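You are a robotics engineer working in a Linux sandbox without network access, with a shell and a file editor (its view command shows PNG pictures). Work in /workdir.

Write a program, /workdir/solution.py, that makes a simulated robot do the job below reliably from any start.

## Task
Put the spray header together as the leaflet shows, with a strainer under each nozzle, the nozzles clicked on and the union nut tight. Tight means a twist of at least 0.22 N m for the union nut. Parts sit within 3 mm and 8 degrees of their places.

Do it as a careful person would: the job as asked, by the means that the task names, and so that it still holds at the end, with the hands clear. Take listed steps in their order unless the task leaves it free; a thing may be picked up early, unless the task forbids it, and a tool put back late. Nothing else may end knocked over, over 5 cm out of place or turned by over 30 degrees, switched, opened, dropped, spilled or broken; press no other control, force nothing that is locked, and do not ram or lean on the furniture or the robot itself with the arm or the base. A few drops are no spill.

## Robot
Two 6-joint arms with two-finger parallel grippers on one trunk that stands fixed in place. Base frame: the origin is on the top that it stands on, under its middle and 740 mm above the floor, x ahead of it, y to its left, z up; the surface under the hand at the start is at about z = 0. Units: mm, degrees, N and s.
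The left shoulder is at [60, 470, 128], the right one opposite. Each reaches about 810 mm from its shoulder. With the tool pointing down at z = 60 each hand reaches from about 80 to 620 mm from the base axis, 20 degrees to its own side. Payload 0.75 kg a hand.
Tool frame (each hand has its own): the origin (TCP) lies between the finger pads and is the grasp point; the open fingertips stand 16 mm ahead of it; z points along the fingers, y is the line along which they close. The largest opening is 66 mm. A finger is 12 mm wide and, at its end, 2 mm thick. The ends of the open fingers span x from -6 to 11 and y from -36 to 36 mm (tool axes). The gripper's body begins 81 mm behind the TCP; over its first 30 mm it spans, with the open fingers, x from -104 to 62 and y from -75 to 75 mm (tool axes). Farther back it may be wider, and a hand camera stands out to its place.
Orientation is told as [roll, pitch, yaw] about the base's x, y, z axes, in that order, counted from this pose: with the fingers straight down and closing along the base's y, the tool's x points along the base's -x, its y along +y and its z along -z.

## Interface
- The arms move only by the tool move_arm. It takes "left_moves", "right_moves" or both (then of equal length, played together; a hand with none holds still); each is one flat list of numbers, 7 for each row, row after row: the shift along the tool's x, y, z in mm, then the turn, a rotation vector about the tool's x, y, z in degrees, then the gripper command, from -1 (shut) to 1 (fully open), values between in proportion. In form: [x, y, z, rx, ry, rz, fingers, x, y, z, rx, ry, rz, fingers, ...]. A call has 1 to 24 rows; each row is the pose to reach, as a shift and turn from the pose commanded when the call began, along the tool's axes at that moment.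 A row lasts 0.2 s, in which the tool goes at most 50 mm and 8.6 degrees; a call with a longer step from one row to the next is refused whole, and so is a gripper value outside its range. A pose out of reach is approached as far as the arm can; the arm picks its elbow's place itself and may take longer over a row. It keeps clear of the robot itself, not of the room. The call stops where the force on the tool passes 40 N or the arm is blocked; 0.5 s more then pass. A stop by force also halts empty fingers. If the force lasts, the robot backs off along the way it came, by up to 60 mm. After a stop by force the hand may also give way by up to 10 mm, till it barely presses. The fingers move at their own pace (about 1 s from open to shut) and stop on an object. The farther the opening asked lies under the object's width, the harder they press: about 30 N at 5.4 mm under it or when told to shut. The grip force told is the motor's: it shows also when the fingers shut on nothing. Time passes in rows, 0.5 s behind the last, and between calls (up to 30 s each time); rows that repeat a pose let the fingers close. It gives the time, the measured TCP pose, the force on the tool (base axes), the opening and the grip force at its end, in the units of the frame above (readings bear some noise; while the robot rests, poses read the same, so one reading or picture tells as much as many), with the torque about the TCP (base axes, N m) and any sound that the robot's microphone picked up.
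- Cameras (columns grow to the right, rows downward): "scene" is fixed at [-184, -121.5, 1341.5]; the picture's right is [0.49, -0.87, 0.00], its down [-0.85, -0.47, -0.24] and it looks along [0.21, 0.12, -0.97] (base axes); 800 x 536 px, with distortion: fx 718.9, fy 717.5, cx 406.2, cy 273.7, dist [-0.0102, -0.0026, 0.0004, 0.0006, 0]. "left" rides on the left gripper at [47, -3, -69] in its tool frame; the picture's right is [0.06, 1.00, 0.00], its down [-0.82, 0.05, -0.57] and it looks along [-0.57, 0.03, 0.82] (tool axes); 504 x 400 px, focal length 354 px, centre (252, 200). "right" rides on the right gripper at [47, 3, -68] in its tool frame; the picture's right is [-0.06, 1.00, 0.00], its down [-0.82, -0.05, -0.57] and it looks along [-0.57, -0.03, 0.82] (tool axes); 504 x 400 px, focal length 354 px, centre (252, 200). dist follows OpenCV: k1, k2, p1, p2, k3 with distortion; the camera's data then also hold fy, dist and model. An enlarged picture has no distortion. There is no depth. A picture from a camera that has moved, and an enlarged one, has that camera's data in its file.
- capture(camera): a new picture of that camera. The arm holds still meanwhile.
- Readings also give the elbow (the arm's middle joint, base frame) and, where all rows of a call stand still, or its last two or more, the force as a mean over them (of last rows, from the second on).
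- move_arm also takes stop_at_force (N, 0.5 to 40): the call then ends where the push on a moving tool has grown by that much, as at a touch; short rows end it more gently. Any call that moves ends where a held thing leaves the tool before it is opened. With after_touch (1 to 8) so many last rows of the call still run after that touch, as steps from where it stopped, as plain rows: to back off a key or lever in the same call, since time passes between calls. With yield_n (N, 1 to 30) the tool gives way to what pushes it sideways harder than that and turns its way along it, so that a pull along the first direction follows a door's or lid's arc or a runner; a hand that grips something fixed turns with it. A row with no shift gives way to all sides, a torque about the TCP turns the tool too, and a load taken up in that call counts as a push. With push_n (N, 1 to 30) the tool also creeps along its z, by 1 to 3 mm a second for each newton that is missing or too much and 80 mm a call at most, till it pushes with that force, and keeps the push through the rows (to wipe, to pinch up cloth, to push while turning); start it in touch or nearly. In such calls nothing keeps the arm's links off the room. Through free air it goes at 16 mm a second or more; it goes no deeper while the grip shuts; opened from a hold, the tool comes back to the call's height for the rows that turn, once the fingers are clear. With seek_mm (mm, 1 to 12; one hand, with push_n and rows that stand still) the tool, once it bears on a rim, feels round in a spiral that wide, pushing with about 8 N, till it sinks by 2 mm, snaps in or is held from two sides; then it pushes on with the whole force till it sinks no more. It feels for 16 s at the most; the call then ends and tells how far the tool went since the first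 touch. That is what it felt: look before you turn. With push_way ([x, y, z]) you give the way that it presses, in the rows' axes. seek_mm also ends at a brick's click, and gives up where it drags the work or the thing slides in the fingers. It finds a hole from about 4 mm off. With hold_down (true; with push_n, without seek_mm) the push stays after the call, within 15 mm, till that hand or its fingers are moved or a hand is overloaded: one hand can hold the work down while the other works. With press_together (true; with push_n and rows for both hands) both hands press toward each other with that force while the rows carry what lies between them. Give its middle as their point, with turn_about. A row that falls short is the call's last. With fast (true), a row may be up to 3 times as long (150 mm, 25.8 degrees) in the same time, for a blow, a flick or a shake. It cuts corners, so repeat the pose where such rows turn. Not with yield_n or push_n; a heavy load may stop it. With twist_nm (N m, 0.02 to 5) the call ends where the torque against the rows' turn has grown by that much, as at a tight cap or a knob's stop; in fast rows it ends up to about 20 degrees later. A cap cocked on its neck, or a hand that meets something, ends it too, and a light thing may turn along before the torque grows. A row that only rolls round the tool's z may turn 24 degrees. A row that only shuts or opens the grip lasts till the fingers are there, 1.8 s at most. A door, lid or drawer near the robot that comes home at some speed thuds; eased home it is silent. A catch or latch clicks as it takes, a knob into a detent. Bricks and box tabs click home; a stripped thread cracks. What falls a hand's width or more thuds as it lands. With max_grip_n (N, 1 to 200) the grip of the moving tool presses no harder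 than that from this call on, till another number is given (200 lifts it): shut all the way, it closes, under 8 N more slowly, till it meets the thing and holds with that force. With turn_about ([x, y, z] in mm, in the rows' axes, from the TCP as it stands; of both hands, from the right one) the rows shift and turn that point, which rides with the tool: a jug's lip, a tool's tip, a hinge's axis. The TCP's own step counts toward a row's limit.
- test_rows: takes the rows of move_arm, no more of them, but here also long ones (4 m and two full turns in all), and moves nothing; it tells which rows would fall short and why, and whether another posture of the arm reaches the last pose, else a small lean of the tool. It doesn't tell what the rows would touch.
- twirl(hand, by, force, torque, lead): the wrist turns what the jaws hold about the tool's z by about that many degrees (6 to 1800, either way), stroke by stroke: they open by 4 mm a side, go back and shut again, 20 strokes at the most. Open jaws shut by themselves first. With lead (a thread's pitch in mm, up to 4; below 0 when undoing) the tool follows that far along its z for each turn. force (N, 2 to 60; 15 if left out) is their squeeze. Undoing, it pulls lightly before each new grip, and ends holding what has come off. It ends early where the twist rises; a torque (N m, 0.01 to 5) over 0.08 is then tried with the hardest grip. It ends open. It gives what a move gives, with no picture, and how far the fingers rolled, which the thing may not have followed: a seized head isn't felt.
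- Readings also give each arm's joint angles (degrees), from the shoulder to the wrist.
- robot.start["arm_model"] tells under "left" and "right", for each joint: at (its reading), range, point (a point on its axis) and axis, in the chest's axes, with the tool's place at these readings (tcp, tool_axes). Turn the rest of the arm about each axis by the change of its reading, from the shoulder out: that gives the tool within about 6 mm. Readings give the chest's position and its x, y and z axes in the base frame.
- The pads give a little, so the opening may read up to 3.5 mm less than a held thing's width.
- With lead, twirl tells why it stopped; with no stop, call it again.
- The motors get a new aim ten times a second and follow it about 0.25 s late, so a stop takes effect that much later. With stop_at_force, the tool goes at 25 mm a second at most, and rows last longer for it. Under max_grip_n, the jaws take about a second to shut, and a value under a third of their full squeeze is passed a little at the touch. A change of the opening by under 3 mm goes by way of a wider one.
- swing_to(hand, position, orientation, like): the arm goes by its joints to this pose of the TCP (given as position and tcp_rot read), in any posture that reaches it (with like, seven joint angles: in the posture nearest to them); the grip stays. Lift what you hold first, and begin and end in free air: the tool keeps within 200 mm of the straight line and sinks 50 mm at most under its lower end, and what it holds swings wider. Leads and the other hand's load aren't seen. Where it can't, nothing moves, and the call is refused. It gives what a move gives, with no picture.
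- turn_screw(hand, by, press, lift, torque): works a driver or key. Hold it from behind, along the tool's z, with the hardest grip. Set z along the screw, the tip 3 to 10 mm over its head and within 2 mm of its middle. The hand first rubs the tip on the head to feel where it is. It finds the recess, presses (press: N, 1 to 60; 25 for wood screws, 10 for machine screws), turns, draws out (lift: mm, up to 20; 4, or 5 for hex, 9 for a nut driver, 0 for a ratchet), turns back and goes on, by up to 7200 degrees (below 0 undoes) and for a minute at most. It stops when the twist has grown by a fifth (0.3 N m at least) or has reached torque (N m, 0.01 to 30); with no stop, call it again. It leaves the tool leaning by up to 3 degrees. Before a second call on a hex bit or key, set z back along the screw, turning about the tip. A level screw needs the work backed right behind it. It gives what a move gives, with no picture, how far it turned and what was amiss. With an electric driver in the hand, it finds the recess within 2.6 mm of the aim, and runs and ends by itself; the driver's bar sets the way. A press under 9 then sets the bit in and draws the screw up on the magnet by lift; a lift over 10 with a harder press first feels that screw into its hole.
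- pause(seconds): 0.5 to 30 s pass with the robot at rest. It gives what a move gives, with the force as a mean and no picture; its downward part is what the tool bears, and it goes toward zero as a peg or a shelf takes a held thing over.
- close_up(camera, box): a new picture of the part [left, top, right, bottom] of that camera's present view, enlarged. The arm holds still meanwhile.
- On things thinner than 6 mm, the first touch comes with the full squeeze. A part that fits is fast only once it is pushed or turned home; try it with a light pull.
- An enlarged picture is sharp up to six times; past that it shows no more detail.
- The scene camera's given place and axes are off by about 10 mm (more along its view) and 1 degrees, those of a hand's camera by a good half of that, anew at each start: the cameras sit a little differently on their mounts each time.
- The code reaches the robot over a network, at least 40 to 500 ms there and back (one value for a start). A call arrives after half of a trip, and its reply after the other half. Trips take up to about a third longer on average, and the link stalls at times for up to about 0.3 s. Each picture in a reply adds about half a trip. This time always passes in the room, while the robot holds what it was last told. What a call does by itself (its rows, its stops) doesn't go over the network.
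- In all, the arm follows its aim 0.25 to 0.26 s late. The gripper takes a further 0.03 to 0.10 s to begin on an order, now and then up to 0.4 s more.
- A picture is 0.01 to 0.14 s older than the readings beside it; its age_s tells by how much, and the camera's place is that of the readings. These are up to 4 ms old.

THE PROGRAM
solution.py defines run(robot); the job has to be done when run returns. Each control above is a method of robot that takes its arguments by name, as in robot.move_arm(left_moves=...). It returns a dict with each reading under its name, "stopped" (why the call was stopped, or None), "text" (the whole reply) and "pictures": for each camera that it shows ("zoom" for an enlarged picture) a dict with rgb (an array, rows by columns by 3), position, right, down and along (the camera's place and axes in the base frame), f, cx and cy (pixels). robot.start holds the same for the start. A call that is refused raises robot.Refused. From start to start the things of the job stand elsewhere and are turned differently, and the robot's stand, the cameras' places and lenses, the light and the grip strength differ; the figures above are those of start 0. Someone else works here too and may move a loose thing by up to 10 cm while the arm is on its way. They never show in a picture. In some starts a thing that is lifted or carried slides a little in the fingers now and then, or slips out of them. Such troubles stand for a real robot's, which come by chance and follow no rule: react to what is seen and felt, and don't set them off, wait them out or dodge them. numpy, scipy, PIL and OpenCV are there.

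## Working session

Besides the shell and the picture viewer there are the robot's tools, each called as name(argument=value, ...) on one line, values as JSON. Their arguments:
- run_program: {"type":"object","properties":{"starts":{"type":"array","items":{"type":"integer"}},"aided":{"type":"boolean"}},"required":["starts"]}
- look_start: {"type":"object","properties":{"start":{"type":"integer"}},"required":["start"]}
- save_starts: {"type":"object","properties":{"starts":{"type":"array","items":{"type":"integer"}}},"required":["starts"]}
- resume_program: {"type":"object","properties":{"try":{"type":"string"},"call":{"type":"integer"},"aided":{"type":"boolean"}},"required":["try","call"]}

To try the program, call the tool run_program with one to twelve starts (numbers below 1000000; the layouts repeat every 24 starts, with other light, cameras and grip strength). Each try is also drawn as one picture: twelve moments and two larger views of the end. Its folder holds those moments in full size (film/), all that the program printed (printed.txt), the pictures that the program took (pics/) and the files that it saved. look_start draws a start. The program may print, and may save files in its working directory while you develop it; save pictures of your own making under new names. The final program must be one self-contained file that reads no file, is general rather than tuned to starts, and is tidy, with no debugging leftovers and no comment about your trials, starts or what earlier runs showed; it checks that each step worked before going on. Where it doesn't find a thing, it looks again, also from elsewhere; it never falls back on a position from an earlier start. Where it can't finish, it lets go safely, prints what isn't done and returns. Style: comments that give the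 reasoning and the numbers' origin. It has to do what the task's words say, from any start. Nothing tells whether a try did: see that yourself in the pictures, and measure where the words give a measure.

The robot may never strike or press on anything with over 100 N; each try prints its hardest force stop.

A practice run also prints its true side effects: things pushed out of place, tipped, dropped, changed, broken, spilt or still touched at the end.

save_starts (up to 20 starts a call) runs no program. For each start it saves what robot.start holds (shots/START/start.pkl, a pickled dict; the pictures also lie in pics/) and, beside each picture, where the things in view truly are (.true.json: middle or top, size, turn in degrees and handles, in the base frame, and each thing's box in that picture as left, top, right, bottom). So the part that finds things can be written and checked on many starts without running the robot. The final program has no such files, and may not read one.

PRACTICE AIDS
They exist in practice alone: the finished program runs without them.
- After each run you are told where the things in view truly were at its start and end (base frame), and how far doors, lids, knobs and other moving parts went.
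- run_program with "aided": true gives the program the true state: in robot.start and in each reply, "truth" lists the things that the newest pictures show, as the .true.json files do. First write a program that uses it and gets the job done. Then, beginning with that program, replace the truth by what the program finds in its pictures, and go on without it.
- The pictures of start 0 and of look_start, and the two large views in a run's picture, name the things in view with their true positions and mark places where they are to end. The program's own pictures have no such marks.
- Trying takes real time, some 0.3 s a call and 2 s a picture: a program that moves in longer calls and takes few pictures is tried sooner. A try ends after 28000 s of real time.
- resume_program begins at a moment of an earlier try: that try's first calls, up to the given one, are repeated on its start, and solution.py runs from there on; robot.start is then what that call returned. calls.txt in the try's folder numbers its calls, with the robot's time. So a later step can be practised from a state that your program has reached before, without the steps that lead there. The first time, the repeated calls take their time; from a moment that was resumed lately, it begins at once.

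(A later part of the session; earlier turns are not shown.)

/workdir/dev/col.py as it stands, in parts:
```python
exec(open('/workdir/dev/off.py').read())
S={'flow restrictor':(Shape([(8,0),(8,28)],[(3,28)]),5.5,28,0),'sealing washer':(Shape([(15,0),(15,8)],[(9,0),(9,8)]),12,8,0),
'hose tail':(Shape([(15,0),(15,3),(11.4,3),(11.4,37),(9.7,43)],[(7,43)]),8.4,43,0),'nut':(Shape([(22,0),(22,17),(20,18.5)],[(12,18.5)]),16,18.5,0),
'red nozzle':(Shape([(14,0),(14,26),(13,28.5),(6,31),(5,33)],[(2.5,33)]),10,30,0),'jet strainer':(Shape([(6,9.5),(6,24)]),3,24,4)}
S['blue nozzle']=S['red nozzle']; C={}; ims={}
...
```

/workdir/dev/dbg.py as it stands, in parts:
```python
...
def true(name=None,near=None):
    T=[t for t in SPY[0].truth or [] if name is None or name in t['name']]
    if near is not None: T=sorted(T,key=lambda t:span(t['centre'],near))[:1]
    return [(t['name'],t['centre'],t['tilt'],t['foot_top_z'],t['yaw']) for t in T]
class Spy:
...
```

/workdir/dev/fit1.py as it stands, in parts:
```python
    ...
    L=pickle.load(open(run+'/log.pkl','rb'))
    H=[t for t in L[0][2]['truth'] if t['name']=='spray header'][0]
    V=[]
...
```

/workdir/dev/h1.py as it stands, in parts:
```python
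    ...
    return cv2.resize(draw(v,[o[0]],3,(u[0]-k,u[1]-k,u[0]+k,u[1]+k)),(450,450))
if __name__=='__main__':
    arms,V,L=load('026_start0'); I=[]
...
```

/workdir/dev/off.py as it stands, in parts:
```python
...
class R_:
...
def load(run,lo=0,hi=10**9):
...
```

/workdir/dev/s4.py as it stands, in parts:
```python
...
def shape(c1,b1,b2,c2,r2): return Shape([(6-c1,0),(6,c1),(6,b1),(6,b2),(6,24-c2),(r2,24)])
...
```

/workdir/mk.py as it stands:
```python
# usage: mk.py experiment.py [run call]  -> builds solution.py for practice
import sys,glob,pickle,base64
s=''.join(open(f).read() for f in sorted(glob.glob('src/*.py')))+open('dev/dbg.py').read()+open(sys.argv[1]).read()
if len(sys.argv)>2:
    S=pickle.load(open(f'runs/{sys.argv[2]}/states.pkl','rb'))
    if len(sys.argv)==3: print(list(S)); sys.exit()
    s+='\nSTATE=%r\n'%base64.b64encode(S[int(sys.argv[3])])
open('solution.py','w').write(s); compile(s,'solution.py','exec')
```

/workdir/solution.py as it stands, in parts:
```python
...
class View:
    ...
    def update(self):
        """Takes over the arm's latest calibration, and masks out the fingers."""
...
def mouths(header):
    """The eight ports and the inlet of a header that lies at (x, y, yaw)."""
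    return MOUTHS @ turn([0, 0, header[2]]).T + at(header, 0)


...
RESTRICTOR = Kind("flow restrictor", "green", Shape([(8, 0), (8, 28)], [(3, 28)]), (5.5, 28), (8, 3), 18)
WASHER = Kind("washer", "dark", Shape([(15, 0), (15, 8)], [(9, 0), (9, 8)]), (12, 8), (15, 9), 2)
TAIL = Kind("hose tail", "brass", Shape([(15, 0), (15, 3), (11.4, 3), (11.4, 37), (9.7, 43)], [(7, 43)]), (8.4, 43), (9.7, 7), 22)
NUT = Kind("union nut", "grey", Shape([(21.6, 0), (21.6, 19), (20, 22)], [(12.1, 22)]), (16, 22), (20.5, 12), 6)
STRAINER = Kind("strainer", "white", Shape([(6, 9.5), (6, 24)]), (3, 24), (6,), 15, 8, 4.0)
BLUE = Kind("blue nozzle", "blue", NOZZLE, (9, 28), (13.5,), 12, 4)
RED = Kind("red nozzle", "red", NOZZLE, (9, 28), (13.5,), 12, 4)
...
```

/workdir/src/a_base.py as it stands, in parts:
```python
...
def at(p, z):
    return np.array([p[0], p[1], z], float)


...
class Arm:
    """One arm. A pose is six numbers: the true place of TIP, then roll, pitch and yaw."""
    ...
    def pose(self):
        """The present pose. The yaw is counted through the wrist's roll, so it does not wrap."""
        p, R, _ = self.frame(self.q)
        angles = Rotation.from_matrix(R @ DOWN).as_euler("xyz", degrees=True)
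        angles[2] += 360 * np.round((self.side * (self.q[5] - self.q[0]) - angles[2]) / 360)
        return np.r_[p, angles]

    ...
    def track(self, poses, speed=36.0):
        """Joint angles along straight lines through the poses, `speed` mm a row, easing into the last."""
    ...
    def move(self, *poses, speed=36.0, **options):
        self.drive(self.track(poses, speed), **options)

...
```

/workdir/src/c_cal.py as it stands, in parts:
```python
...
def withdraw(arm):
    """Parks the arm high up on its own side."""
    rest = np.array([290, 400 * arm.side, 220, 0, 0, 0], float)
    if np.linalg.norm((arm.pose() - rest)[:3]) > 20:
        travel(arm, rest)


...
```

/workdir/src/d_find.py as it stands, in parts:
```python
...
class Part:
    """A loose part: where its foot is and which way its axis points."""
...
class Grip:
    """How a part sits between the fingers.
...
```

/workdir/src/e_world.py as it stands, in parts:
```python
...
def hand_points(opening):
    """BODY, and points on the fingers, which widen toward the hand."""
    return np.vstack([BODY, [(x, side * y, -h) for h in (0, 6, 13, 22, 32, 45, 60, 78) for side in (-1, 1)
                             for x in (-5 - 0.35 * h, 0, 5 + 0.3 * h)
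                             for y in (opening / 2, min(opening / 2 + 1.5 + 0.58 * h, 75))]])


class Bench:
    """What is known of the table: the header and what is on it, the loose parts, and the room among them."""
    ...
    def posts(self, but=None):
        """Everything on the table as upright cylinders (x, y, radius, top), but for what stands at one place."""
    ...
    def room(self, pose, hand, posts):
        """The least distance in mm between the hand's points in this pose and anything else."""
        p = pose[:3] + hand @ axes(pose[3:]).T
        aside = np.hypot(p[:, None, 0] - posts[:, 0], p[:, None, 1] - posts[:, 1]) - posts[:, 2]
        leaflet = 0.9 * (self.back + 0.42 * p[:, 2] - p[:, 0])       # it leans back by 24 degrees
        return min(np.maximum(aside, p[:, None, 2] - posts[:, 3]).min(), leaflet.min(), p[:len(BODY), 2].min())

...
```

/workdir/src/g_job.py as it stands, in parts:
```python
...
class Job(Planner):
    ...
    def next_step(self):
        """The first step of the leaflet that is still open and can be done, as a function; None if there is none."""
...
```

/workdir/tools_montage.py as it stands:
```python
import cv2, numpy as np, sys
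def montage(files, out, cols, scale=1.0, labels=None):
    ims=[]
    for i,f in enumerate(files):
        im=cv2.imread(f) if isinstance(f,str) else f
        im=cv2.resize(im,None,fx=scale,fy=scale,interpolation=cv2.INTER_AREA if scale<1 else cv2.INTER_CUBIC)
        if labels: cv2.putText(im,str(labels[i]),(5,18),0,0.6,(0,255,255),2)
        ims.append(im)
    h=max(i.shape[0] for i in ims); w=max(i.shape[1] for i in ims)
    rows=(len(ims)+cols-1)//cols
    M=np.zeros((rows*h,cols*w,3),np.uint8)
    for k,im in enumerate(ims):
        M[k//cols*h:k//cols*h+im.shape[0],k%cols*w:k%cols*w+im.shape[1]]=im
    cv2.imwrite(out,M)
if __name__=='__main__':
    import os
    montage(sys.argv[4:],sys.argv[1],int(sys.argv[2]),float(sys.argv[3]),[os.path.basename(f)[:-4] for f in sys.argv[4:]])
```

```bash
                places.append((foot, np.mean(votes[-3:] + [sure])))
        return sorted(places, key=lambda place: -place[1])

    def survey(self):
        self.list_parts([overlook(self.arms, x, y * side, pitch, yaw * side) for side in (-1, 1) for x, y, pitch, yaw in SURVEY])

    def list_parts(self, views):
        self.parts = []
        for kind in (NUT, BLUE, RED, TAIL, RESTRICTOR, WASHER, STRAINER):
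            count = len(self.missing(kind))
            if count:
                free = [(foot, sure) for foot, sure in self.vote(views, kind)
                        if sure > 0.55 and all(span(foot, part.foot) > part.kind.shape.radius for part in self.parts)]
                note(kind.name, [(int(f[0]), int(f[1]), int(f[2]), round(float(s), 2)) for f, s in free])
                self.parts += [Part(kind, foot) for foot, _ in free[:count]]
        self.back = max([self.back] + [part.foot[0] + part.kind.shape.radius + 15 for part in self.parts])
E
cat > src/f_plan.py <<'E'


# Choosing arm, grip and pose

def lifted(pose, height, back=0.0):
    """A pose raised, and shifted away from the camera's side so that what is held does not hide what lies below."""
    return pose + np.r_[height * UP + back * heading(pose[5]), 0, 0, 0]


def opening_for(kind):
    return min(kind.width + 15, 66)


class Planner(Bench):

    def stance(self, arm, grip, foot, axis, height, back=0.0):
        """The best pose for holding a part here, with a look from `height` above it; None if there is none."""
        middle = arm.bearing(foot)
        yaws = middle + np.arange(-165, 166, 15)
        if abs(axis[2]) < 0.7:      # the fingers must close across a lying part
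            yaws = np.degrees(np.arctan2(axis[1], axis[0])) + np.arange(-360, 361, 180)
        posts, hand, options = self.posts(foot), hand_points(opening_for(grip.kind)), []
        for yaw in yaws[abs(yaws - middle) < 167]:
            pose = grip.pose(foot, axis, yaw)
            look = lifted(pose, height, back)
            stretch = max(arm.stretch(look), arm.stretch(lifted(pose, height)))
            if abs(pose[4]) < 62 and stretch < 594:
                room = min(self.room(pose, hand, posts), self.room(look, hand, posts))
                # The forearm must pass the trunk, which stands at the origin.
                wrist = pose[:3] - 216 * axes(pose[3:])[:, 2]
                forearm = min(span(p, (0, 0)) for p in np.linspace(arm.shoulder, wrist, 20))
                if room > 3 and forearm > 75:
                    options.append((min(room, 14) - abs(yaw - middle) / 60 - max(stretch - 570, 0) / 8, pose, look))
        for _, pose, look in sorted(options, key=lambda option: -option[0]):
            if arm.reaches(pose) and arm.reaches(look) and arm.reaches(climb(arm, look)[1], 600):
                return pose
        return None

    def stance_at(self, arm, grip, k):
        """The pose that holds a part at home on mouth k."""
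        kind = grip.kind
        return self.stance(arm, grip, at(mouths(self.header)[k], kind.seat), UP, *approach(kind))

    def takes(self, part):
        """The ways of taking a part (arm, grip, pose), the plainest first.

        The hand pitches 38 degrees one way and 52 the other before it meets the table: together a quarter turn.
        """
        slants = (0, -12, 12, -22, 22) if part.axis[2] > 0.7 else (38, -52, 90, -90) if part.axis[2] > -0.7 else (128, -142)
        for slant in slants:
            for arm in sorted(self.arms, key=lambda arm: span(arm.shoulder, part.foot)):
                grip = Grip(part.kind, slant)
                pose = self.stance(arm, grip, part.foot, part.axis, hover(part.kind))
                if pose is not None:
                    yield arm, grip, pose

    def direct(self, part, k):
        """A way of taking a part with which it can go straight onto mouth k."""
        return next((take for take in self.takes(part) if abs(take[1].slant) < 30 and self.stance_at(*take[:2], k) is not None), None)

    def spots(self, arm, grip, k=None):
        """Free spots (as a part there, and the hand's pose) from which the held part can go on toward mouth k.

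        It is stood up if the grip allows that, else laid so that the next grip will.
        """
        kind, posts = grip.kind, self.posts()
        upright = abs(grip.slant) < 65
        places = grid(300, 20) + [220, 0, 0]
        free = (np.linalg.norm(places[:, None, :2] - posts[:, :2], axis=2) - posts[:, 2]).min(1)
        free = np.minimum(free, self.back - places[:, 0]) - (kind.shape.radius if upright else kind.shape.height / 2)
        goal = arm.pose() if k is None else mouths(self.header)[k] if upright else np.array([200, 220 * arm.side])
        for i in np.argsort(np.linalg.norm(places[:, :2] - goal[:2], axis=1) - 4 * np.minimum(free, 40)):
            p = places[i]
            if free[i] < 18 or p[0] < 60 or span(p, arm.shoulder) > 650 or any(span(p, q) < 30 for q in self.taken):
                continue
            for part in [Part(kind, p)] if upright else [laid(kind, p, angle) for angle in range(0, 360, 45)]:
                pose = self.stance(arm, grip, part.foot, part.axis, 40)
                if pose is None:
                    continue
                if k is None or (self.direct(part, k) if upright else any(abs(g.slant) < 65 for _, g, _ in self.takes(part))):
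                    yield part, pose

    def route(self, part, k):
        """The next way of taking a part toward mouth k, and whether it gets there in one go."""
        take = self.direct(part, k)
        if take:
            return take, True
        for take in self.takes(part):
            if next(self.spots(*take[:2], k), None):
                return take, False
        raise Trouble(f"no way was found to bring the {part.kind.name} from {np.round(part.foot[:2])}")


def hover(kind):
    """How far above its grip the hand looks at a part."""
    return kind.shape.height - kind.grip + 42


def approach(kind):
    """How far above its seat, and how far aside, a held part waits while the hand looks at its place."""
    return kind.meets - kind.seat + 35, kind.shape.radius + 2


def laid(kind, middle, angle):
    """A part that lies on its side. The hose tail rests on its flange and its last barb, so it slopes."""
    axis = unit(heading(angle) - 0.105 * (kind is TAIL) * UP)
    return Part(kind, at(middle, kind.shape.radius) - flat(axis) * kind.shape.height / 2, axis)
E
cat > src/g_job.py <<'E'


# Doing it

class Job(Planner):

    def clear_for(self, arm):
        withdraw(self.arms[arm is self.arms[0]])

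    def pick(self, arm, grip, pose, part):
        kind = part.kind
        self.clear_for(arm)
        travel(arm, lifted(pose, hover(kind)), opening=opening_for(kind))
        foot, sure = examine(arm.look(), kind, part.foot, 13)
        note("pick", kind.name, arm.hand, grip.slant, pose, sure, foot - part.foot)
        if sure < 0.5:
            raise Trouble(f"the {kind.name} is not at {np.round(part.foot[:2])}")
        pose = grip.pose(foot, part.axis, pose[5])
        arm.descend(pose)
        arm.jaws(0, max_grip_n=200)
        note("  grip", arm.width, (arm.pose() - pose)[:5])
        if not -4 < arm.width - kind.width < 2:        # the pads give, so it reads up to 3.5 mm less
            raise Trouble(f"the {kind.name} was not gripped")
        pose = arm.pose()
        grip.foot = (foot - pose[:3]) @ axes(pose[3:]) * [1, 0, 1]
        arm.grip = grip
        self.parts.remove(part)

    def release(self, arm, look):
        """Opens the jaws, and lifts the hand straight off the part before it goes to the pose `look`."""
        kind, arm.grip = arm.grip.kind, None
        arm.jaws(opening_for(kind))
        here = arm.pose()
        arm.move(np.r_[here[:2], look[2] - 10, here[3:]], look)
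        return arm.look()

    def put(self, arm, k=None):
        """Sets the held part down on a bare spot of the table."""
        grip = arm.grip
        for part, pose in self.spots(arm, grip, k):
            middle = at(part.foot + part.axis * grip.kind.shape.height / 2, 0)
            travel(arm, climb(arm, pose)[1])
            view = arm.look()
            note("put", middle, pose, bare(view, middle, grip.kind.shape.radius + 14))
            if bare(view, middle, grip.kind.shape.radius + 14):
                break
            self.taken.append(middle)
        else:
            raise Trouble(f"there is no room to put the {grip.kind.name} down")
        grip.measure(arm, view)
        pose = grip.pose(part.foot, part.axis, pose[5])
        arm.move(climb(arm, pose)[0], lifted(pose, 30))
        arm.descend(lifted(pose, 4))
        height, _ = arm.press(pose, 4, 1.7)
        if height > 6:
            self.taken.append(middle)
            raise Trouble(f"the {grip.kind.name} met something on its way down")
        view = self.release(arm, lifted(pose, hover(grip.kind)))
        part.foot, sure = examine(view, grip.kind, part.foot, 6)
        note("  stands", height, sure, part.foot, true(near=part.foot))
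        if sure < 0.5:
            raise Trouble(f"the {grip.kind.name} did not stay where it was put")
        self.parts.append(part)

    def fit(self, arm, k):
        """Brings the held part home on mouth k. If it lands on the rim, it is lifted and aimed anew."""
        grip, kind = arm.grip, arm.grip.kind
        nozzle = kind.shape is NOZZLE
        for attempt in range(6):
            home = self.stance_at(arm, grip, k)
            if home is None:
                raise Trouble(f"the {kind.name} has swung too far in the fingers")
            travel(arm, lifted(home, *approach(kind)))
            view = arm.look()
            mouth, sure = self.sight(view, k, 8)
            note("fit", k, attempt, home, sure, flat(mouth - mouths(self.header)[k]))
            if sure < 0.5:
                raise Trouble(f"the place for the {kind.name} is not where it was")
            grip.measure(arm, view)
            home = grip.pose(at(mouth, kind.seat), UP, home[5])
            if arm.pose()[2] < home[2] + kind.meets - kind.seat + 34:
                arm.move(lifted(home, kind.meets - kind.seat + 30))
            arm.descend(lifted(home, kind.meets - kind.seat + 3))
            note("  over", (arm.pose() - home)[:5], true(kind.name.split()[-1], mouth))
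            height, snapped = arm.press(home, 19 if nozzle else 6, 4 if kind is NUT else 2.2)
            note("  seat", height, snapped, true(kind.name.split()[-1], mouth))
            if snapped or height < (8 if nozzle else min(4, 0.6 * (kind.meets - kind.seat))):
                break
            here = arm.pose()
            arm.move(lifted(here, home[2] + approach(kind)[0] - here[2]))
        else:
            raise Trouble(f"the {kind.name} does not go into its place")
        view = self.release(arm, lifted(home, *approach(kind)))
        _, sure = self.sight(view, k, 8, self.level[k] + 1)
        note("  fitted", sure, true(kind.name.split()[-1], mouth))
        if sure < 0.5:
            raise Trouble(f"the {kind.name} did not stay in its place")
        self.level[k] += 1
        if snapped:
            self.fast.add(k)

    def bring(self, kind, k):
        """Takes one part a stage nearer to mouth k: onto it, or onto a spot from which that can be done."""
        # Mouths are served from left to right, so the leftmost part goes first; a part just set down goes on.
        parts = sorted((part for part in self.parts if part.kind is kind), key=lambda part: -part.foot[1])
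        part = self.parts[-1] if self.relayed else parts[0]
        self.relayed = False
        (arm, grip, pose), direct = self.route(part, k)
        self.pick(arm, grip, pose, part)
        if direct:
            self.fit(arm, k)
        else:
            self.put(arm, k)
            self.relayed = True

    def click(self, k):
        """Presses a nozzle home with the shut fingers; its top then stands 6 mm lower than when it is loose."""
        tip = Kind("fingertips", None, Shape([(1, 0), (1, 1)]), None, None, 0, 63, 57)
        for slant in (0, -12, 12, -22, 22):
            for arm in sorted(self.arms, key=lambda arm: span(arm.shoulder, mouths(self.header)[k])):
                home = self.stance_at(arm, Grip(tip, slant), k)
                if home is not None:
                    self.clear_for(arm)
                    look = lifted(home, *approach(tip))
                    travel(arm, look, opening=30)
                    foot, sure = self.sight(arm.look(), k, 8)
                    if sure < 0.5:
                        raise Trouble("a nozzle is not where it was")
                    home[:2] = foot[:2]
                    arm.move(lifted(home, 32), opening=0)
                    arm.descend(lifted(home, 10))
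                    height, snapped = arm.press(home, 22)
                    note("click", k, height, snapped)
                    arm.move(look)
                    if not snapped and height > 3:
                        raise Trouble("a nozzle does not click on")
                    self.fast.add(k)
                    return
        raise Trouble("a nozzle is out of reach")

    def tighten(self):
        """Runs the nut down in long strokes with a light grip, then pulls it tight in small steps."""
        inlet = mouths(self.header)[8]
        arm = min(self.arms, key=lambda arm: span(arm.shoulder, inlet))
        self.clear_for(arm)

        def around(z, yaw):     # the wrist rolls about the TCP, so that is what goes over the nut's middle
            return np.r_[at(inlet, z) + flat(axes([0, 0, yaw]) @ TIP), 0, 0, yaw]

        posts, hand = self.posts(inlet), hand_points(60)
        runs = [[]]
        for yaw in arm.bearing(inlet) + np.arange(150, -151, -10):
            if self.room(around(43, yaw), hand, posts) > 4:
                runs[-1].append(yaw)
            else:
                runs.append([])
        yaws = max(runs, key=len)
        if len(yaws) < 5:
            raise Trouble("there is no room to turn the nut")
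        travel(arm, around(ALOFT, yaws[0]), opening=60)
        inlet, sure = examine(arm.look(), TAIL, at(inlet, TAIL.seat), 8)
        note("nut", arm.hand, yaws[0], yaws[-1], sure, inlet)
        if sure < 0.4:
            raise Trouble("the nut is not where it was")
        turned = 0.0
        while turned < 1800:        # three turns of 2 mm bring it home
            pose = around(max(50 - turned / 180, 44), yaws[0])
            arm.descend(pose) if arm.pose()[2] > pose[2] + 8 else arm.move(pose)
            arm.jaws(0, max_grip_n=15)
            if not -4 < arm.width - NUT.width < 3:
                raise Trouble("the nut was not gripped")
            start = arm.pose()[5]
            snug = arm.roll(start - yaws[-1] - 25, 2, twist_nm=0.15)
            note("  stroke", start - arm.pose()[5], arm.pose() - pose, arm.twist, arm.width, snug, arm.reply["stopped"])
            if snug:
                arm.jaws(0, max_grip_n=200)
                while arm.twist < TIGHT and arm.pose()[5] > yaws[-1]:
                    arm.roll(3 if arm.twist > 0.15 else 8)
                    note("  pull", start - arm.pose()[5], arm.twist)
            turned += start - arm.pose()[5]
            tight = arm.twist >= TIGHT and snug
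            arm.jaws(60, max_grip_n=200)
            if tight:
                break
            arm.roll(arm.pose()[5] - yaws[0])
        else:
            raise Trouble("the nut does not come tight")
        arm.move(around(ALOFT, arm.pose()[5]))
        view = arm.look()
        middle, _ = examine(view, TAIL, inlet, 4)
        foot, match, _ = view.locate(NUT.shape, at(middle, 40), 6, plane=(unit(np.cross(UP, middle - view.eye)), UP))
        note("  tight", turned, foot[2], match, true("nut"))
        self.fast.add(8)

    def next_step(self):
        """The first step of the leaflet that is still open and can be done, as a function; None if there is none."""
        order = np.argsort(-mouths(self.header)[:, 1])
        for kind in KINDS:
            for k in order:
                stack, level = STACKS[k], self.level[k]
                if stack[level:level + 1] == [kind] and any(part.kind is kind for part in self.parts):
                    return lambda: self.bring(kind, k)
                if stack[-1] is kind and level == len(stack) and k not in self.fast:
                    return self.tighten if kind is NUT else lambda: self.click(k)
        return None

    def free_hands(self):
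        """Puts down what is held, opens the jaws and parks both arms."""
        for arm in self.arms:
            if arm.grip and arm.width > arm.grip.kind.width - 5:
                self.put(arm)
            arm.grip = None
            if arm.opening == 0:
                arm.jaws(min(max(arm.width + 15, 30), 66), max_grip_n=200)
        for arm in sorted(self.arms, key=lambda arm: arm.pose()[2]):
            withdraw(arm)


TIGHT = 0.5     # N m: twice what is asked, as the wrist's own friction is part of the reading
E
cat > dev/q1.py <<'E'
def run(robot):
    r,b=begin(robot,Job); b.relayed=False
    try:
        while step:=b.next_step():
            step(); r.mark(b)
        b.free_hands(); b.inspect(); b.free_hands()
    except Exception: traceback.print_exc()
    finally: r.save()
E
python3 - <<'E'
s=open('/workdir/dev/dbg.py').read()
s=s.replace("back=b.back,","back=b.back,extra={k:v for k,v in b.__dict__.items() if k in('level','fast','taken','relayed')},")
s=s.replace("b.back=state['back']","b.back=state['back']; b.__dict__.update(state.get('extra',{}))")
open('/workdir/dev/dbg.py','w').write(s)
E
cat > dev/f3.py <<'E'
exec(open('/workdir/dev/off.py').read())
import time
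for run in sys.argv[1:]:
    arms,V,L=load(run); t0=time.time()
    h=[x for x in map(spot_header,V[:3]) if x][0][0]
    print([len(x[1]) if x else 0 for x in map(spot_header,V[:23])])
    b=Job(list(arms.values()),h); b.list_parts(V[-8:]); print(b.back,time.time()-t0)
    pickle.dump((h,b.back,[(KINDS.index(p.kind),p.foot) for p in b.parts]),open(f'tmp/{run}.parts','wb'))
E
ls runs | grep 015; python3 dev/f3.py $(ls runs | grep 015)
```

```text
015_start2
015_start21
015_start4
015_start7
[7, 7, 6, 0, 0, 0, 7, 0, 7, 0, 0, 0, 6, 7, 0, 0, 0, 0, 0, 8, 0, 0, 0]
union nut [(316, -37, 0, 0.78)]
blue nozzle [(69, -204, 0, 0.86), (224, -288, 0, 0.84), (139, -118, 0, 0.82), (299, -181, 0, 0.8)]
red nozzle [(117, -198, 0, 0.9), (235, -139, 0, 0.87), (72, -85, 0, 0.79), (95, 6, 0, 0.75)]
hose tail [(348, 39, 0, 0.83)]
flow restrictor [(286, 284, 0, 0.85)]
washer [(292, 103, 0, 0.94)]
strainer [(38, 298, 4, 0.97), (82, 302, 4, 0.95), (34, 342, 4, 0.94), (78, 346, 4, 0.93), (126, 306, 4, 0.9), (123, 351, 4, 0.9), (171, 310, 4, 0.85), (167, 355, 4, 0.84)]
378.47873756317097 40.01587414741516
[8, 7, 7, 0, 0, 0, 7, 0, 7, 0, 6, 0, 0, 7, 0, 0, 0, 0, 0, 8, 0, 0, 0]
union nut [(350, -76, 0, 0.8)]
blue nozzle [(89, -184, 0, 0.85), (192, -280, 0, 0.78), (311, -198, 0, 0.75), (286, -283, 0, 0.75)]
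red nozzle [(261, -112, 0, 0.88), (144, -157, 0, 0.86), (195, -117, 0, 0.78), (114, -109, 0, 0.77)]
hose tail [(333, 50, 0, 0.82)]
flow restrictor [(370, 176, 0, 0.82)]
washer [(393, 75, 0, 0.91)]
strainer [(228, 344, 4, 0.91), (240, 386, 4, 0.89), (270, 332, 4, 0.88), (283, 374, 4, 0.87), (198, 398, 4, 0.86), (186, 355, 4, 0.85), (313, 319, 4, 0.85), (325, 362, 4, 0.84)]
423.54861930291776 27.993135929107666
[0, 6, 0, 7, 0, 0, 0, 0, 0, 8, 0, 0, 0, 7, 7, 0, 0, 0, 7, 0, 6, 0, 6]
union nut [(349, -244, 0, 0.82)]
blue nozzle [(81, -340, 0, 0.88), (211, -392, 0, 0.85), (353, -317, 0, 0.76), (338, -448, 0, 0.6)]
red nozzle [(41, -274, 0, 0.93), (143, -302, 0, 0.86), (228, -333, 0, 0.85), (295, -312, 0, 0.8), (295, 310, 0, 0.57)]
hose tail [(342, -157, 0, 0.83), (228, 313, 0, 0.57)]
flow restrictor [(357, -36, 0, 0.85)]
washer [(341, -90, 0, 0.93)]
strainer [(163, 187, 4, 0.97), (123, 167, 4, 0.97), (182, 147, 4, 0.94), (83, 148, 4, 0.92), (222, 168, 4, 0.92), (203, 206, 4, 0.89), (143, 128, 4, 0.87), (103, 108, 4, 0.84), (420, -158, 0, 0.57)]
386.2112881704085 30.287610054016113
[6, 6, 6, 0, 0, 0, 7, 0, 7, 0, 0, 0, 6, 7, 0, 0, 0, 0, 0, 8, 0, 0, 0]
union nut [(274, 31, 0, 0.79)]
blue nozzle [(90, -227, 0, 0.84), (158, -269, 0, 0.81), (300, -51, 0, 0.8), (143, -208, 0, 0.79)]
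red nozzle [(39, -135, 0, 0.84), (181, -97, 0, 0.81), (117, -96, 0, 0.79), (362, -124, 0, 0.75)]
hose tail [(359, 55, 0, 0.79)]
flow restrictor [(363, 192, 0, 0.85)]
washer [(283, 104, 0, 0.9)]
strainer [(212, 382, 4, 0.92), (280, 327, 4, 0.91), (246, 354, 4, 0.91), (274, 389, 4, 0.9), (240, 416, 4, 0.89), (308, 361, 4, 0.86), (315, 299, 4, 0.85), (342, 333, 4, 0.82)]
391.19348224452534 32.06107783317566
```

```bash
cd /workdir; cat > dev/sim.py <<'E'
# kinematic dry run of the planner on the saved layouts
exec(open('/workdir/dev/off.py').read())
import json,time
def note(*a): pass
def true(*a,**k): return ''
class FV:
    pass
W={}
def drive(self,track,opening=None,**o):
    if opening is not None: self.opening=opening
    b=W['b']
    for q in track[::2]+track[-1:]:
        self.q=q; p=self.pose()
        if p[2]>70 or len(track)>6:
            r=b.room(p,hand_points(min(self.opening or 25,66)),b.posts(W.get('but')))
            if r<W['room'][0]: W['room']=(round(r,1),self.hand,p.round())
    W['rows']+=len(track); W['calls']+=1+len(track)//22
    self.width=W['w'] if self.opening==0 else self.opening
Arm.drive=drive; Arm.look=lambda s,box=None: FV()
def press(s,home,f,step=0): s.move(home); return 0,True
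Arm.press=press; Grip.measure=lambda *a: None
def examine(v,k,foot,half): return foot,1
def bare(*a): return True
Bench.sight=lambda s,v,k,half,level=None:(mouths(s.header)[k],1)
Job.tighten=lambda s: s.fast.add(8)
op=Job.pick
def pick(s,arm,grip,pose,part):
    W['w']=part.kind.width-1; W['log'].append(part.kind.name[0]+arm.hand[0].upper()+(str(grip.slant) if grip.slant else '')); W['but']=part.foot; op(s,arm,grip,pose,part)
Job.pick=pick
pu=Job.put
def put(s,arm,k=None): pu(s,arm,k); W['log'].append('>(%d,%d)'%tuple(s.parts[-1].foot[:2]))
Job.put=put
N={'flow restrictor':RESTRICTOR,'sealing washer':WASHER,'hose tail':TAIL,'union nut':NUT,'jet strainer':STRAINER,'blue nozzle':BLUE,'red nozzle':RED}
def layout(n):
    r=R_(); r.start=pickle.load(open(f'/workdir/shots/{n}/start.pkl','rb')); arms=[Arm(r,h) for h in('left','right')]
    T={(t['name'],tuple(t['centre'])):t for f in glob.glob(f'/workdir/shots/{n}/pics/*.true.json') for t in json.load(open(f))['things']}.values()
    h=[t for t in T if t['name']=='spray header'][0]
    b=Job(arms,np.array([*h['centre'][:2],h['yaw']])); b.relayed=False
    b.parts=[Part(N[t['name']],at(t['centre'],t['foot_top_z'][0])) for t in T if t['name'] in N]
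    b.back=max([360]+[p.foot[0]+p.kind.shape.radius+15 for p in b.parts]); return b
if __name__=='__main__':
  for n in map(int,sys.argv[1:]):
    try: b=layout(n)
    except IndexError: print(n,'no header'); continue
    W.update(b=b,room=(99,),rows=0,calls=0,log=[],w=0); t0=time.time(); c=len(b.parts)
    try:
        for a in b.arms: withdraw(a)
        while True:
            step=b.next_step()
            if not step:
                if b.level[8]<4: b.level[8]+=1; continue
                ks=[k for k in range(8) if b.level[k]==0]
                if ks: b.level[ks[0]]=1; continue
                break
            step()
    except Trouble as e: W['log'].append('!!'+str(e))
    print(n,c,' '.join(W['log']),W['room'],W['rows'],W['calls'],round(time.time()-t0),flush=True)
E
export OMP_NUM_THREADS=1 OPENBLAS_NUM_THREADS=1; (python3 dev/sim.py $(seq 0 11) > tmp/a.txt 2>&1 & python3 dev/sim.py $(seq 12 23) > tmp/b.txt 2>&1; wait); cat tmp/a.txt tmp/b.txt
```

```text
0 15 fL wL hL sL sL sL sL sL sL sL sL bR-22 bR12 rL-12 rL-22 (np.float64(17.9), 'left', array([336., 129.,  33.,  -0.,  -0., -96.])) 1242 272 5
1 15 fL wL hL sL sL sL sL sL sL sL sL bL bR-22 rL12 rL12 (np.float64(6.2), 'left', array([ 52., -89.,  98.,  -0.,  12.,  14.])) 1255 274 5
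2 15 fL wL hL sL sL sL sL sL sL sL sL bL-12 bR22 rL rL-12 (np.float64(11.2), 'left', array([ 68., 346.,  54.,  -0.,  -0., -86.])) 1278 273 5
3 15 fL wL12 hL sL sL sL sL sL sL sL sL-12 bR-12 bR-12 rL12 rR22 (np.float64(17.9), 'left', array([ 338.,   73.,   33.,    0.,   12., -205.])) 1318 276 5
4 15 fR wR hR sL sL sL sL sR-22 sR-22 sR-12 sR-12 bR bR rR rR (np.float64(16.9), 'right', array([109., -16.,  86.,  -0.,   0.,  84.])) 1261 275 5
5 15 fL wL hL sL sL sL sL sL sL sL sL bL bR >(120,100) bL rL-12 rL-22 (np.float64(6.5), 'left', array([141., 382.,  70.,   0.,  -0., -47.])) 1269 288 6
6 15 fL wL hL sL sL sL sL sL sL sL sL bR >(100,100) bL bR >(100,100) bL rL rL-22 (np.float64(16.7), 'left', array([ 345.,  123.,   33.,    0.,   -0., -186.])) 1395 311 6
7 15 fL wL hL sL sL sL sL sL sL sL sL bL-12 bR22 rL rL-12 (np.float64(18.0), 'left', array([170.,  80.,  70.,   0.,   0., -74.])) 1271 273 5
8 15 fL wL hL sL sL sL sL sL12 sL sL sL bR >(80,100) bL bR22 bR rR >(80,100) rL (np.float64(4.9), 'right', array([ 80.,  86., 125.,   0.,  -0., 103.])) 1430 313 7
9 15 fL wL hR sL sL sL sL sL sL sL-12 sL-12 bR-12 bR rL12 rR12 (np.float64(17.9), 'left', array([ 369.,  108.,   33.,    0.,   -0., -185.])) 1308 276 5
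10 15 fR wR hR sL sL sL sL sR-22 sL-22 sR-22 sR-22 bR bR rR rR (np.float64(14.5), 'left', array([ 188., -156.,   71.,    0.,  -22.,  -78.])) 1292 279 5
11 15 fL wL hL sL sL sL sL sL sL sL sL bL-12 bR12 rL rL-22 (np.float64(17.9), 'left', array([ 84., -58.,  98.,   0.,  -0., -57.])) 1207 271 5
12 15 fL wL hL sL sL sL sL sL sL sL sL bR-22 bR-22 rL-12 rL-12 (np.float64(16.8), 'right', array([142., 140.,  73.,   0., -22.,  82.])) 1221 272 4
13 15 fL wL hL sL sL sL sL sL sL sL sL bR22 bR12 rL-12 rL-12 (np.float64(18.0), 'left', array([171.,  89.,  70.,  -0.,   0., -74.])) 1251 271 5
14 15 fL wL hL sL sL sL sL sL sL sL sL bR22 bR12 rL rL-12 (np.float64(18.0), 'left', array([217.,  68.,  70.,   0.,   0., -69.])) 1269 271 4
15 15 fL wL hL sL sL sL sL sL sL sL sL bR22 bR-12 rL-12 rR-22 (np.float64(16.0), 'right', array([209., 139.,  73.,  -0.,  22., 226.])) 1302 277 4
16 15 fL wL hL sL sL sL sL sL sL sL sL bR12 bR-22 rL rL (np.float64(17.3), 'right', array([262., 114.,  73.,  -0., -22.,  86.])) 1278 274 5
17 15 fL wL hL sL sL sL sL sL sL sL-12 sL bR-12 bR rL-22 rR-22 (np.float64(18.0), 'left', array([  21., -119.,   41.,    0.,  -22., -154.])) 1235 273 6
18 15 fL wL hL sL sL sL sL sL sL sL sL bL-12 bR >(120,100) bL rL rL (np.float64(13.3), 'left', array([ 94., -13., 125.,   0.,  -0., -26.])) 1257 289 6
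19 15 fL wL hL sL sL sL sL sL sL sL sL bR22 bR22 rL-22 rL-12 (np.float64(10.6), 'left', array([ 97., 352.,  54.,  -0.,  -0., -73.])) 1271 271 5
20 15 fL wL hL sL sL sL sL sL sL sL sL bR12 bR12 rL-12 rL-12 (np.float64(11.1), 'left', array([ 99., 352.,  54.,  -0.,  -0., -72.])) 1269 270 5
21 15 fL wL hL sL sL sL sL sL sL sL sL bR22 bR >(340,20) bL rL-12 rL-12 (np.float64(16.9), 'left', array([ 389.,   72.,   33.,    0.,   -0., -185.])) 1273 287 6
22 15 fL wL hL sL sL sL sL sL sL sL sL bL bR22 rL rL-12 (np.float64(18.0), 'left', array([163.,  87.,  70.,  -0.,   0., -75.])) 1298 273 5
23 15 fL wL hL sL sL sL sL sL sL sL sL bR >(320,40) bL bR22 rL-12 rL-12 (np.float64(16.5), 'right', array([152., 168.,  73.,   0.,  22., -83.])) 1374 294 5
```

```bash
cd /workdir; python3 mk.py dev/q1.py
```

```text
(no output)
```

run_program(starts=[0,5,4], aided=true)

```text
start 0: the program ran to its end; ended at 330 s after 179 calls; force stops 0; side effects: none; picture: runs/027_start0/film.png
truly, at the start (base frame, mm): spray header middle [203.0, 62.0, 20.0], turned -108.0 degrees; jet strainer middle [61.0, 302.0, 16.0], turned 111.0 degrees; jet strainer middle [103.0, 318.0, 16.0], turned 111.0 degrees; jet strainer middle [144.0, 333.0, 16.0], turned 111.0 degrees; jet strainer middle [185.0, 349.0, 16.0], turned 111.0 degrees; jet strainer middle [77.0, 261.0, 16.0], turned 111.0 degrees; jet strainer middle [118.0, 277.0, 16.0], turned 111.0 degrees; jet strainer middle [159.0, 292.0, 16.0], turned 111.0 degrees; jet strainer middle [200.0, 308.0, 16.0], turned 111.0 degrees; flow restrictor middle [337.0, 173.0, 14.0], turned 127.0 degrees; sealing washer middle [336.0, 129.0, 4.0], turned 87.0 degrees; hose tail middle [352.0, 63.0, 22.0], turned 94.0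 degrees; red nozzle middle [148.0, -133.0, 17.0], turned 99.0 degrees; blue nozzle middle [88.0, -191.0, 17.0], turned 85.0 degrees; blue nozzle middle [33.0, -217.0, 17.0], turned 105.0 degrees; red nozzle middle [223.0, -139.0, 17.0], turned 76.0 degrees
truly, at the end (base frame, mm): spray header middle [203.0, 60.0, 20.0], turned -108.0 degrees; jet strainer middle [61.0, 302.0, 16.0], turned 111.0 degrees; jet strainer middle [103.0, 318.0, 16.0], turned 111.0 degrees; jet strainer middle [144.0, 333.0, 16.0], turned 111.0 degrees; jet strainer middle [185.0, 349.0, 16.0], turned 111.0 degrees; jet strainer middle [77.0, 261.0, 16.0], turned 111.0 degrees; jet strainer middle [118.0, 277.0, 16.0], turned 111.0 degrees; jet strainer middle [159.0, 292.0, 16.0], turned 111.0 degrees; jet strainer middle [200.0, 308.0, 16.0], turned 111.0 degrees; flow restrictor middle [203.0, 60.0, 38.0], turned 148.0 degrees; sealing washer middle [203.0, 60.0, 44.0], turned 114.0 degrees; hose tail middle [203.0, 60.0, 70.0], turned -164.0 degrees; red nozzle middle [148.0, -133.0, 17.0], turned 99.0 degrees; blue nozzle middle [88.0, -191.0, 17.0], turned 85.0 degrees; blue nozzle middle [33.0, -217.0, 17.0], turned 105.0 degrees; red nozzle middle [223.0, -139.0, 17.0], turned 76.0 degrees
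 245]   press [ 0.44 -0.33 -0.14] 0.2 False
[123 246]   press [ 0.55 -0.03 -0.54] 6.1 False
[123 246]   seat -0.54 False [('sealing washer', [204.0, 62.0, 44.0], 0, [40.0, 48.0], 114.0)]
[126 249]   fitted 0.87 [('sealing washer', [204.0, 62.0, 44.0], 0, [40.0, 48.0], 114.0)]
[129 255] pick hose tail left 0 [ 354.29   60.29   22.      0.      0.   -174.3 ] 0.79 [-0.37  0.43  0.  ]
[136 266]   grip 21.8 [ 0.31  0.51 -0.06  0.24 -0.12]
[139 273] fit 8 0 [204.32  60.16  69.94   0.     0.   -70.59] 0.88 [0.73 0.28 0.  ]
[140 273]   held [-0.31  0.   21.94] 0 0.8 [-0.9  0.   0.   0. ] [-0.15  0.05 -1.5   0.18]
[145 279]   over [ 0.2  -0.57  6.93  0.02 -0.04] [('hose tail', [205.0, 61.0, 75.0], 1, [54.0, 97.0], -162.0)]
[146 280]   press [-0.19 -1.59  5.54] 0.4 False
[147 281]   press [-0.17 -0.99  3.34] 1.7 False
[148 283]   press [-0.65 -0.59  0.84] 5.4 False
[149 284]   press [-0.64 -0.72  0.84] 8.7 False
[149 284]   seat 0.84 False [('hose tail', [204.0, 61.0, 70.0], 0, [48.0, 91.0], -163.0)]
[152 287]   fitted 0.88 [('hose tail', [204.0, 62.0, 70.0], 0, [48.0, 91.0], -163.0)]
[156 298] pick union nut right 0 [342.95 -37.54   6.     0.     0.   176.8 ] 0.77 [ 0.16 -0.58  0.  ]
[160 309]   grip 42.4 [-1.98 -3.05 -2.17  0.92 -0.41]
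[162 312] fit 8 0 [202.64  60.35  46.77   0.     0.   164.74] 0.88 [ 0.34 -0.05  0.  ]
[163 312]   held [ 1.84 -0.    3.77] 0 0.74 [-0.6  0.   3.   0. ] [ 0.8   0.01  1.46 -1.34]
[166 316]   over [-0.86 -0.38 51.33  0.2   0.01] []
[167 317]   press [-0.25 -0.42 47.9 ] 0.2 False
[168 318]   press [-0.16 -0.26 44.69] -0.2 False
[169 319]   press [-0.04 -0.37 38.53] -0.4 False
[170 320]   press [ 0.84  2.09 34.8 ] 0.2 False
[171 322]   press [-0.5  -2.53 26.  ] 1.3 False
[172 323]   press [ 0.18 -0.19 19.76] 1.8 False
[173 324]   press [ 0.06  0.41 16.75] 1.3 False
[174 325]   press [-0.05 -1.11  5.41] -0.1 False
[175 326]   press [-0.38 -1.57 -1.54] 4.8 False
[176 328]   press [-0.09 -0.36 -1.66] 10.5 False
[176 328]   seat -1.66 False []
[179 330]   fitted 0.0 []
Traceback (most recent call last):
  File "solution.py", line 1364, in run
    step(); r.mark(b)
    ~~~~^^
  File "solution.py", line 1296, in <lambda>
    return lambda: self.bring(kind, k)
                   ~~~~~~~~~~^^^^^^^^^
  File "solution.py", line 1205, in bring
    self.fit(arm, k)
    ~~~~~~~~^^^^^^^^
  File "solution.py", line 1191, in fit
    raise Trouble(f"the {kind.name} did not stay in its place")
<run_path>.Trouble: the union nut did not stay in its place

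start 5: the program ran to its end; ended at 339 s after 168 calls; force stops 0; side effects: union nut is still touched; picture: runs/027_start5/film.png
truly, at the start (base frame, mm): spray header middle [237.0, 103.0, 20.0], turned -92.0 degrees; jet strainer middle [141.0, 382.0, 16.0], turned 82.0 degrees; jet strainer middle [185.0, 376.0, 16.0], turned 82.0 degrees; jet strainer middle [228.0, 370.0, 16.0], turned 82.0 degrees; jet strainer middle [272.0, 363.0, 16.0], turned 82.0 degrees; jet strainer middle [135.0, 339.0, 16.0], turned 82.0 degrees; jet strainer middle [178.0, 332.0, 16.0], turned 82.0 degrees; jet strainer middle [222.0, 326.0, 16.0], turned 82.0 degrees; jet strainer middle [266.0, 320.0, 16.0], turned 82.0 degrees; flow restrictor middle [357.0, 196.0, 14.0], turned 98.0 degrees; sealing washer middle [343.0, 145.0, 4.0], turned 63.0 degrees; hose tail middle [336.0, 30.0, 22.0], turned 95.0 degrees; red nozzle middle [82.0, -139.0, 17.0], turned 98.0 degrees; blue nozzle middle [140.0, -66.0, 17.0], turned 72.0 degrees; blue nozzle middle [156.0, -243.0, 17.0], turned 85.0 degrees; red nozzle middle [210.0, -147.0, 17.0], turned 121.0 degrees
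truly, at the end (base frame, mm): spray header middle [237.0, 103.0, 20.0], turned -92.0 degrees; jet strainer middle [141.0, 382.0, 16.0], turned 82.0 degrees; jet strainer middle [185.0, 376.0, 16.0], turned 82.0 degrees; jet strainer middle [228.0, 370.0, 16.0], turned 82.0 degrees; jet strainer middle [135.0, 339.0, 16.0], turned 82.0 degrees; jet strainer middle [178.0, 332.0, 16.0], turned 82.0 degrees; jet strainer middle [222.0, 326.0, 16.0], turned 82.0 degrees; jet strainer middle [266.0, 320.0, 16.0], turned 82.0 degrees; flow restrictor middle [237.0, 103.0, 38.0], turned -147.0 degrees; sealing washer middle [237.0, 103.0, 44.0], turned -178.0 degrees; hose tail middle [237.0, 102.0, 70.0], turned 119.0 degrees; red nozzle middle [82.0, -139.0, 17.0], turned 98.0 degrees; blue nozzle middle [140.0, -66.0, 17.0], turned 72.0 degrees; blue nozzle middle [156.0, -243.0, 17.0], turned 85.0 degrees; red nozzle middle [210.0, -147.0, 17.0], turned 121.0 degrees; red nozzle middle [146.0, -184.0, 17.0], turned 98.0 degrees
 [235.11 104.65  41.12   0.     0.   -64.41] 0.89 [-1.14 -0.53  0.  ]
[115 262]   held [ 0.34 -0.    1.12] 0 0.82 [-0.3  0.   0.   0. ] [-0.26  0.15 -0.24 -0.73]
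[120 269]   over [ 0.08 -0.37 15.44  0.14  0.01] [('sealing washer', [237.0, 103.0, 60.0], 0, [56.0, 64.0], -178.0)]
[121 271]   press [ 0.06  0.25 13.75] 0.4 False
[122 272]   press [-1.22 -1.02 11.58] 1.1 False
[123 273]   press [0.5  0.28 8.34] -0.3 False
[124 274]   press [-0.2   0.23  5.82] 0.0 False
[125 276]   press [ 0.2  -0.2   4.41] 1.4 False
[126 277]   press [-0.2   0.29  3.  ] 0.2 False
[127 278]   press [-0.12  0.41  1.22] -0.7 False
[128 280]   press [ 0.15  0.46 -0.44] 3.7 False
[129 281]   press [ 0.15  0.42 -0.46] 7.3 False
[129 281]   seat -0.46 False [('sealing washer', [236.0, 104.0, 44.0], 0, [40.0, 48.0], -177.0)]
[132 284]   fitted 0.85 [('sealing washer', [236.0, 103.0, 44.0], 0, [40.0, 48.0], -177.0)]
[134 287] pick hose tail left 0 [334.46  32.28  22.     0.     0.   -87.93] 0.9 [-0.07 -0.23  0.  ]
[140 296]   grip 21.7 [ 0.04  0.03 -1.25  0.14 -0.12]
[142 299] fit 8 0 [234.97 104.94  68.75   0.     0.   -64.41] 0.84 [-0.8   0.14  0.  ]
[143 299]   held [ 0.02 -0.   20.75] 0 0.75 [-0.6  0.   0.   0. ] [ 0.37 -0.02 -2.05  0.44]
[148 306]   over [ 0.62 -1.44  7.47  0.08 -0.24] [('hose tail', [238.0, 102.0, 77.0], 0, [55.0, 98.0], 119.0)]
[149 308]   press [ 0.16 -1.52  5.53] -0.4 False
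[150 309]   press [0.7  0.99 3.39] -0.5 False
[151 310]   press [-0.51 -0.11  1.01] -2.2 False
[152 311]   press [ 0.21 -1.39  0.36] 2.4 False
[153 312]   press [ 0.43 -1.42  0.35] 8.0 False
[153 312]   seat 0.35 False [('hose tail', [237.0, 102.0, 70.0], 0, [48.0, 91.0], 119.0)]
[156 315]   fitted 0.87 [('hose tail', [237.0, 102.0, 70.0], 0, [48.0, 91.0], 119.0)]
[159 322] pick union nut left 12 [ 345.87  -55.14    6.      0.     12.   -196.45] 0.71 [0.75 0.   0.  ]
[165 331]   grip 41.8 [-1.32 -1.2  -0.77  0.03  0.2 ]
[168 338] fit 8 0 [235.35 104.14  48.23   0.    12.   -64.41] 0.43 [-0.87 -0.06  0.  ]
Traceback (most recent call last):
  File "solution.py", line 1364, in run
    step(); r.mark(b)
    ~~~~^^
  File "solution.py", line 1296, in <lambda>
    return lambda: self.bring(kind, k)
                   ~~~~~~~~~~^^^^^^^^^
  File "solution.py", line 1205, in bring
    self.fit(arm, k)
    ~~~~~~~~^^^^^^^^
  File "solution.py", line 1172, in fit
    raise Trouble(f"the place for the {kind.name} is not where it was")
<run_path>.Trouble: the place for the union nut is not where it was

start 4: the program ran to its end; ended at 543 s after 309 calls; force stops 0; side effects: jet strainer is still touched; picture: runs/027_start4/film.png
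truly, at the start (base frame, mm): spray header middle [193.0, -113.0, 20.0], turned -67.0 degrees; jet strainer middle [78.0, 152.0, 16.0], turned 117.0 degrees; jet strainer middle [118.0, 171.0, 16.0], turned 117.0 degrees; jet strainer middle [157.0, 191.0, 16.0], turned 117.0 degrees; jet strainer middle [196.0, 211.0, 16.0], turned 117.0 degrees; jet strainer middle [98.0, 112.0, 16.0], turned 117.0 degrees; jet strainer middle [138.0, 132.0, 16.0], turned 117.0 degrees; jet strainer middle [177.0, 152.0, 16.0], turned 117.0 degrees; jet strainer middle [216.0, 172.0, 16.0], turned 117.0 degrees; flow restrictor middle [354.0, -29.0, 14.0], turned 75.0 degrees; sealing washer middle [339.0, -83.0, 4.0], turned 104.0 degrees; hose tail middle [340.0, -150.0, 22.0], turned 83.0 degrees; red nozzle middle [144.0, -300.0, 17.0], turned 79.0 degrees; blue nozzle middle [213.0, -387.0, 17.0], turned 91.0 degrees; blue nozzle middle [82.0, -338.0, 17.0], turned 119.0 degrees; red nozzle middle [230.0, -328.0, 17.0], turned 91.0 degrees
truly, at the end (base frame, mm): spray header middle [193.0, -114.0, 20.0], turned -68.0 degrees; jet strainer middle [77.0, 153.0, 16.0], turned 119.0 degrees; jet strainer middle [115.0, 174.0, 16.0], turned 119.0 degrees; jet strainer middle [109.0, -21.0, 36.0], turned 106.0 degrees; jet strainer middle [187.0, 11.0, 36.0], turned 147.0 degrees; jet strainer middle [98.0, 115.0, 16.0], turned 119.0 degrees; jet strainer middle [137.0, 136.0, 16.0], turned 119.0 degrees; jet strainer middle [175.0, 157.0, 16.0], turned 119.0 degrees; jet strainer middle [211.0, -48.0, 90.0], turned 61.0 degrees; hose tail middle [193.0, -114.0, 69.0], turned 58.0 degrees; red nozzle middle [144.0, -300.0, 17.0], turned 79.0 degrees; blue nozzle middle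 [213.0, -387.0, 17.0], turned 91.0 degrees; blue nozzle middle [82.0, -338.0, 17.0], turned 119.0 degrees; red nozzle middle [230.0, -328.0, 17.0], turned 91.0 degrees; red nozzle middle [42.0, -273.0, 17.0], turned 81.0 degrees; blue nozzle middle [340.0, -443.0, 17.0], turned 88.0 degrees
 press [-0.03 -0.92 -0.14] 7.8 False
[261 483]   seat -0.14 False [('jet strainer', [187.0, 11.0, 36.0], 1, [24.0, 48.0], 147.0)]
[264 486]   fitted 0.89 [('jet strainer', [187.0, 11.0, 36.0], 0, [24.0, 48.0], 147.0)]
[266 489] pick strainer left 0 [164.06 184.28  19.     0.     0.   -69.98] 0.88 [-3.9   1.85  0.  ]
[273 498]   grip 10.8 [ 0.78 -1.74  0.38  0.13 -0.45]
[275 502] fit 0 0 [111.78 -27.66  39.37   0.     0.   -84.05] 0.91 [-0.46 -1.11  0.  ]
[276 502]   held [ 2.02 -0.   15.37] 0 0.66 [-0.9  0.   0.   0. ] [-0.22 -0.02 -0.73 -1.11]
[282 509]   over [-0.29  0.13 15.49 -0.   -0.04] [('jet strainer', [109.0, -20.0, 51.0], 1, [39.0, 63.0], 106.0)]
[283 510]   press [-0.83  0.05 12.56] -0.2 False
[284 512]   press [-0.42 -0.77 11.66] 0.1 False
[285 513]   press [ 0.04 -0.24 10.53] 0.8 False
[286 514]   press [-0.56 -0.06  7.72] 0.7 False
[287 515]   press [-0.55 -0.45  5.6 ] 0.6 False
[288 516]   press [-0.57 -0.18  2.6 ] 0.1 False
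[289 518]   press [-0.46 -0.38  0.47] 0.5 False
[290 519]   press [-0.74 -0.07 -0.33] 5.8 False
[291 520]   press [-0.73 -0.17 -0.23] 4.0 False
[292 521]   press [-0.64 -0.3  -0.32] 5.8 False
[293 522]   press [-0.52 -0.49 -0.33] 7.0 False
[293 522]   seat -0.33 False [('jet strainer', [109.0, -21.0, 36.0], 1, [24.0, 48.0], 106.0)]
[296 525]   fitted 0.9 [('jet strainer', [109.0, -21.0, 36.0], 0, [24.0, 48.0], 106.0)]
[298 529] pick strainer left 0 [222.68 166.19  19.     0.     0.   -16.83] 0.88 [-2.76  2.46  0.  ]
[306 539]   grip 10.4 [-0.2   0.2  -0.19 -0.06  0.  ]
[308 543] fit 3 0 [210.18 -46.7   38.81   0.     0.   -73.79] 0.9 [-0.76  0.1   0.  ]
[309 543]   held [-0.25 -0.   14.81] 0 0.61 [ 2.7  0.   6.  20. ] [ 1.74  0.26  8.4  19.16]
Traceback (most recent call last):
  File "solution.py", line 1364, in run
    step(); r.mark(b)
    ~~~~^^
  File "solution.py", line 1296, in <lambda>
    return lambda: self.bring(kind, k)
                   ~~~~~~~~~~^^^^^^^^^
  File "solution.py", line 1205, in bring
    self.fit(arm, k)
    ~~~~~~~~^^^^^^^^
  File "solution.py", line 1176, in fit
    arm.move(lifted(home, kind.meets - kind.seat + 30))
    ~~~~~~~~^^^^^^^^^^^^^^^^^^^^^^^^^^^^^^^^^^^^^^^^^^^
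  File "solution.py", line 223, in move
    self.drive(self.track(poses, speed), **options)
               ~~~~~~~~~~^^^^^^^^^^^^^^
  File "solution.py", line 217, in track
    raise Trouble(f"the {self.hand} hand cannot reach {np.round(step)}")
<run_path>.Trouble: the left hand cannot reach [211. -52.  89.   0.  13. -74.]
```

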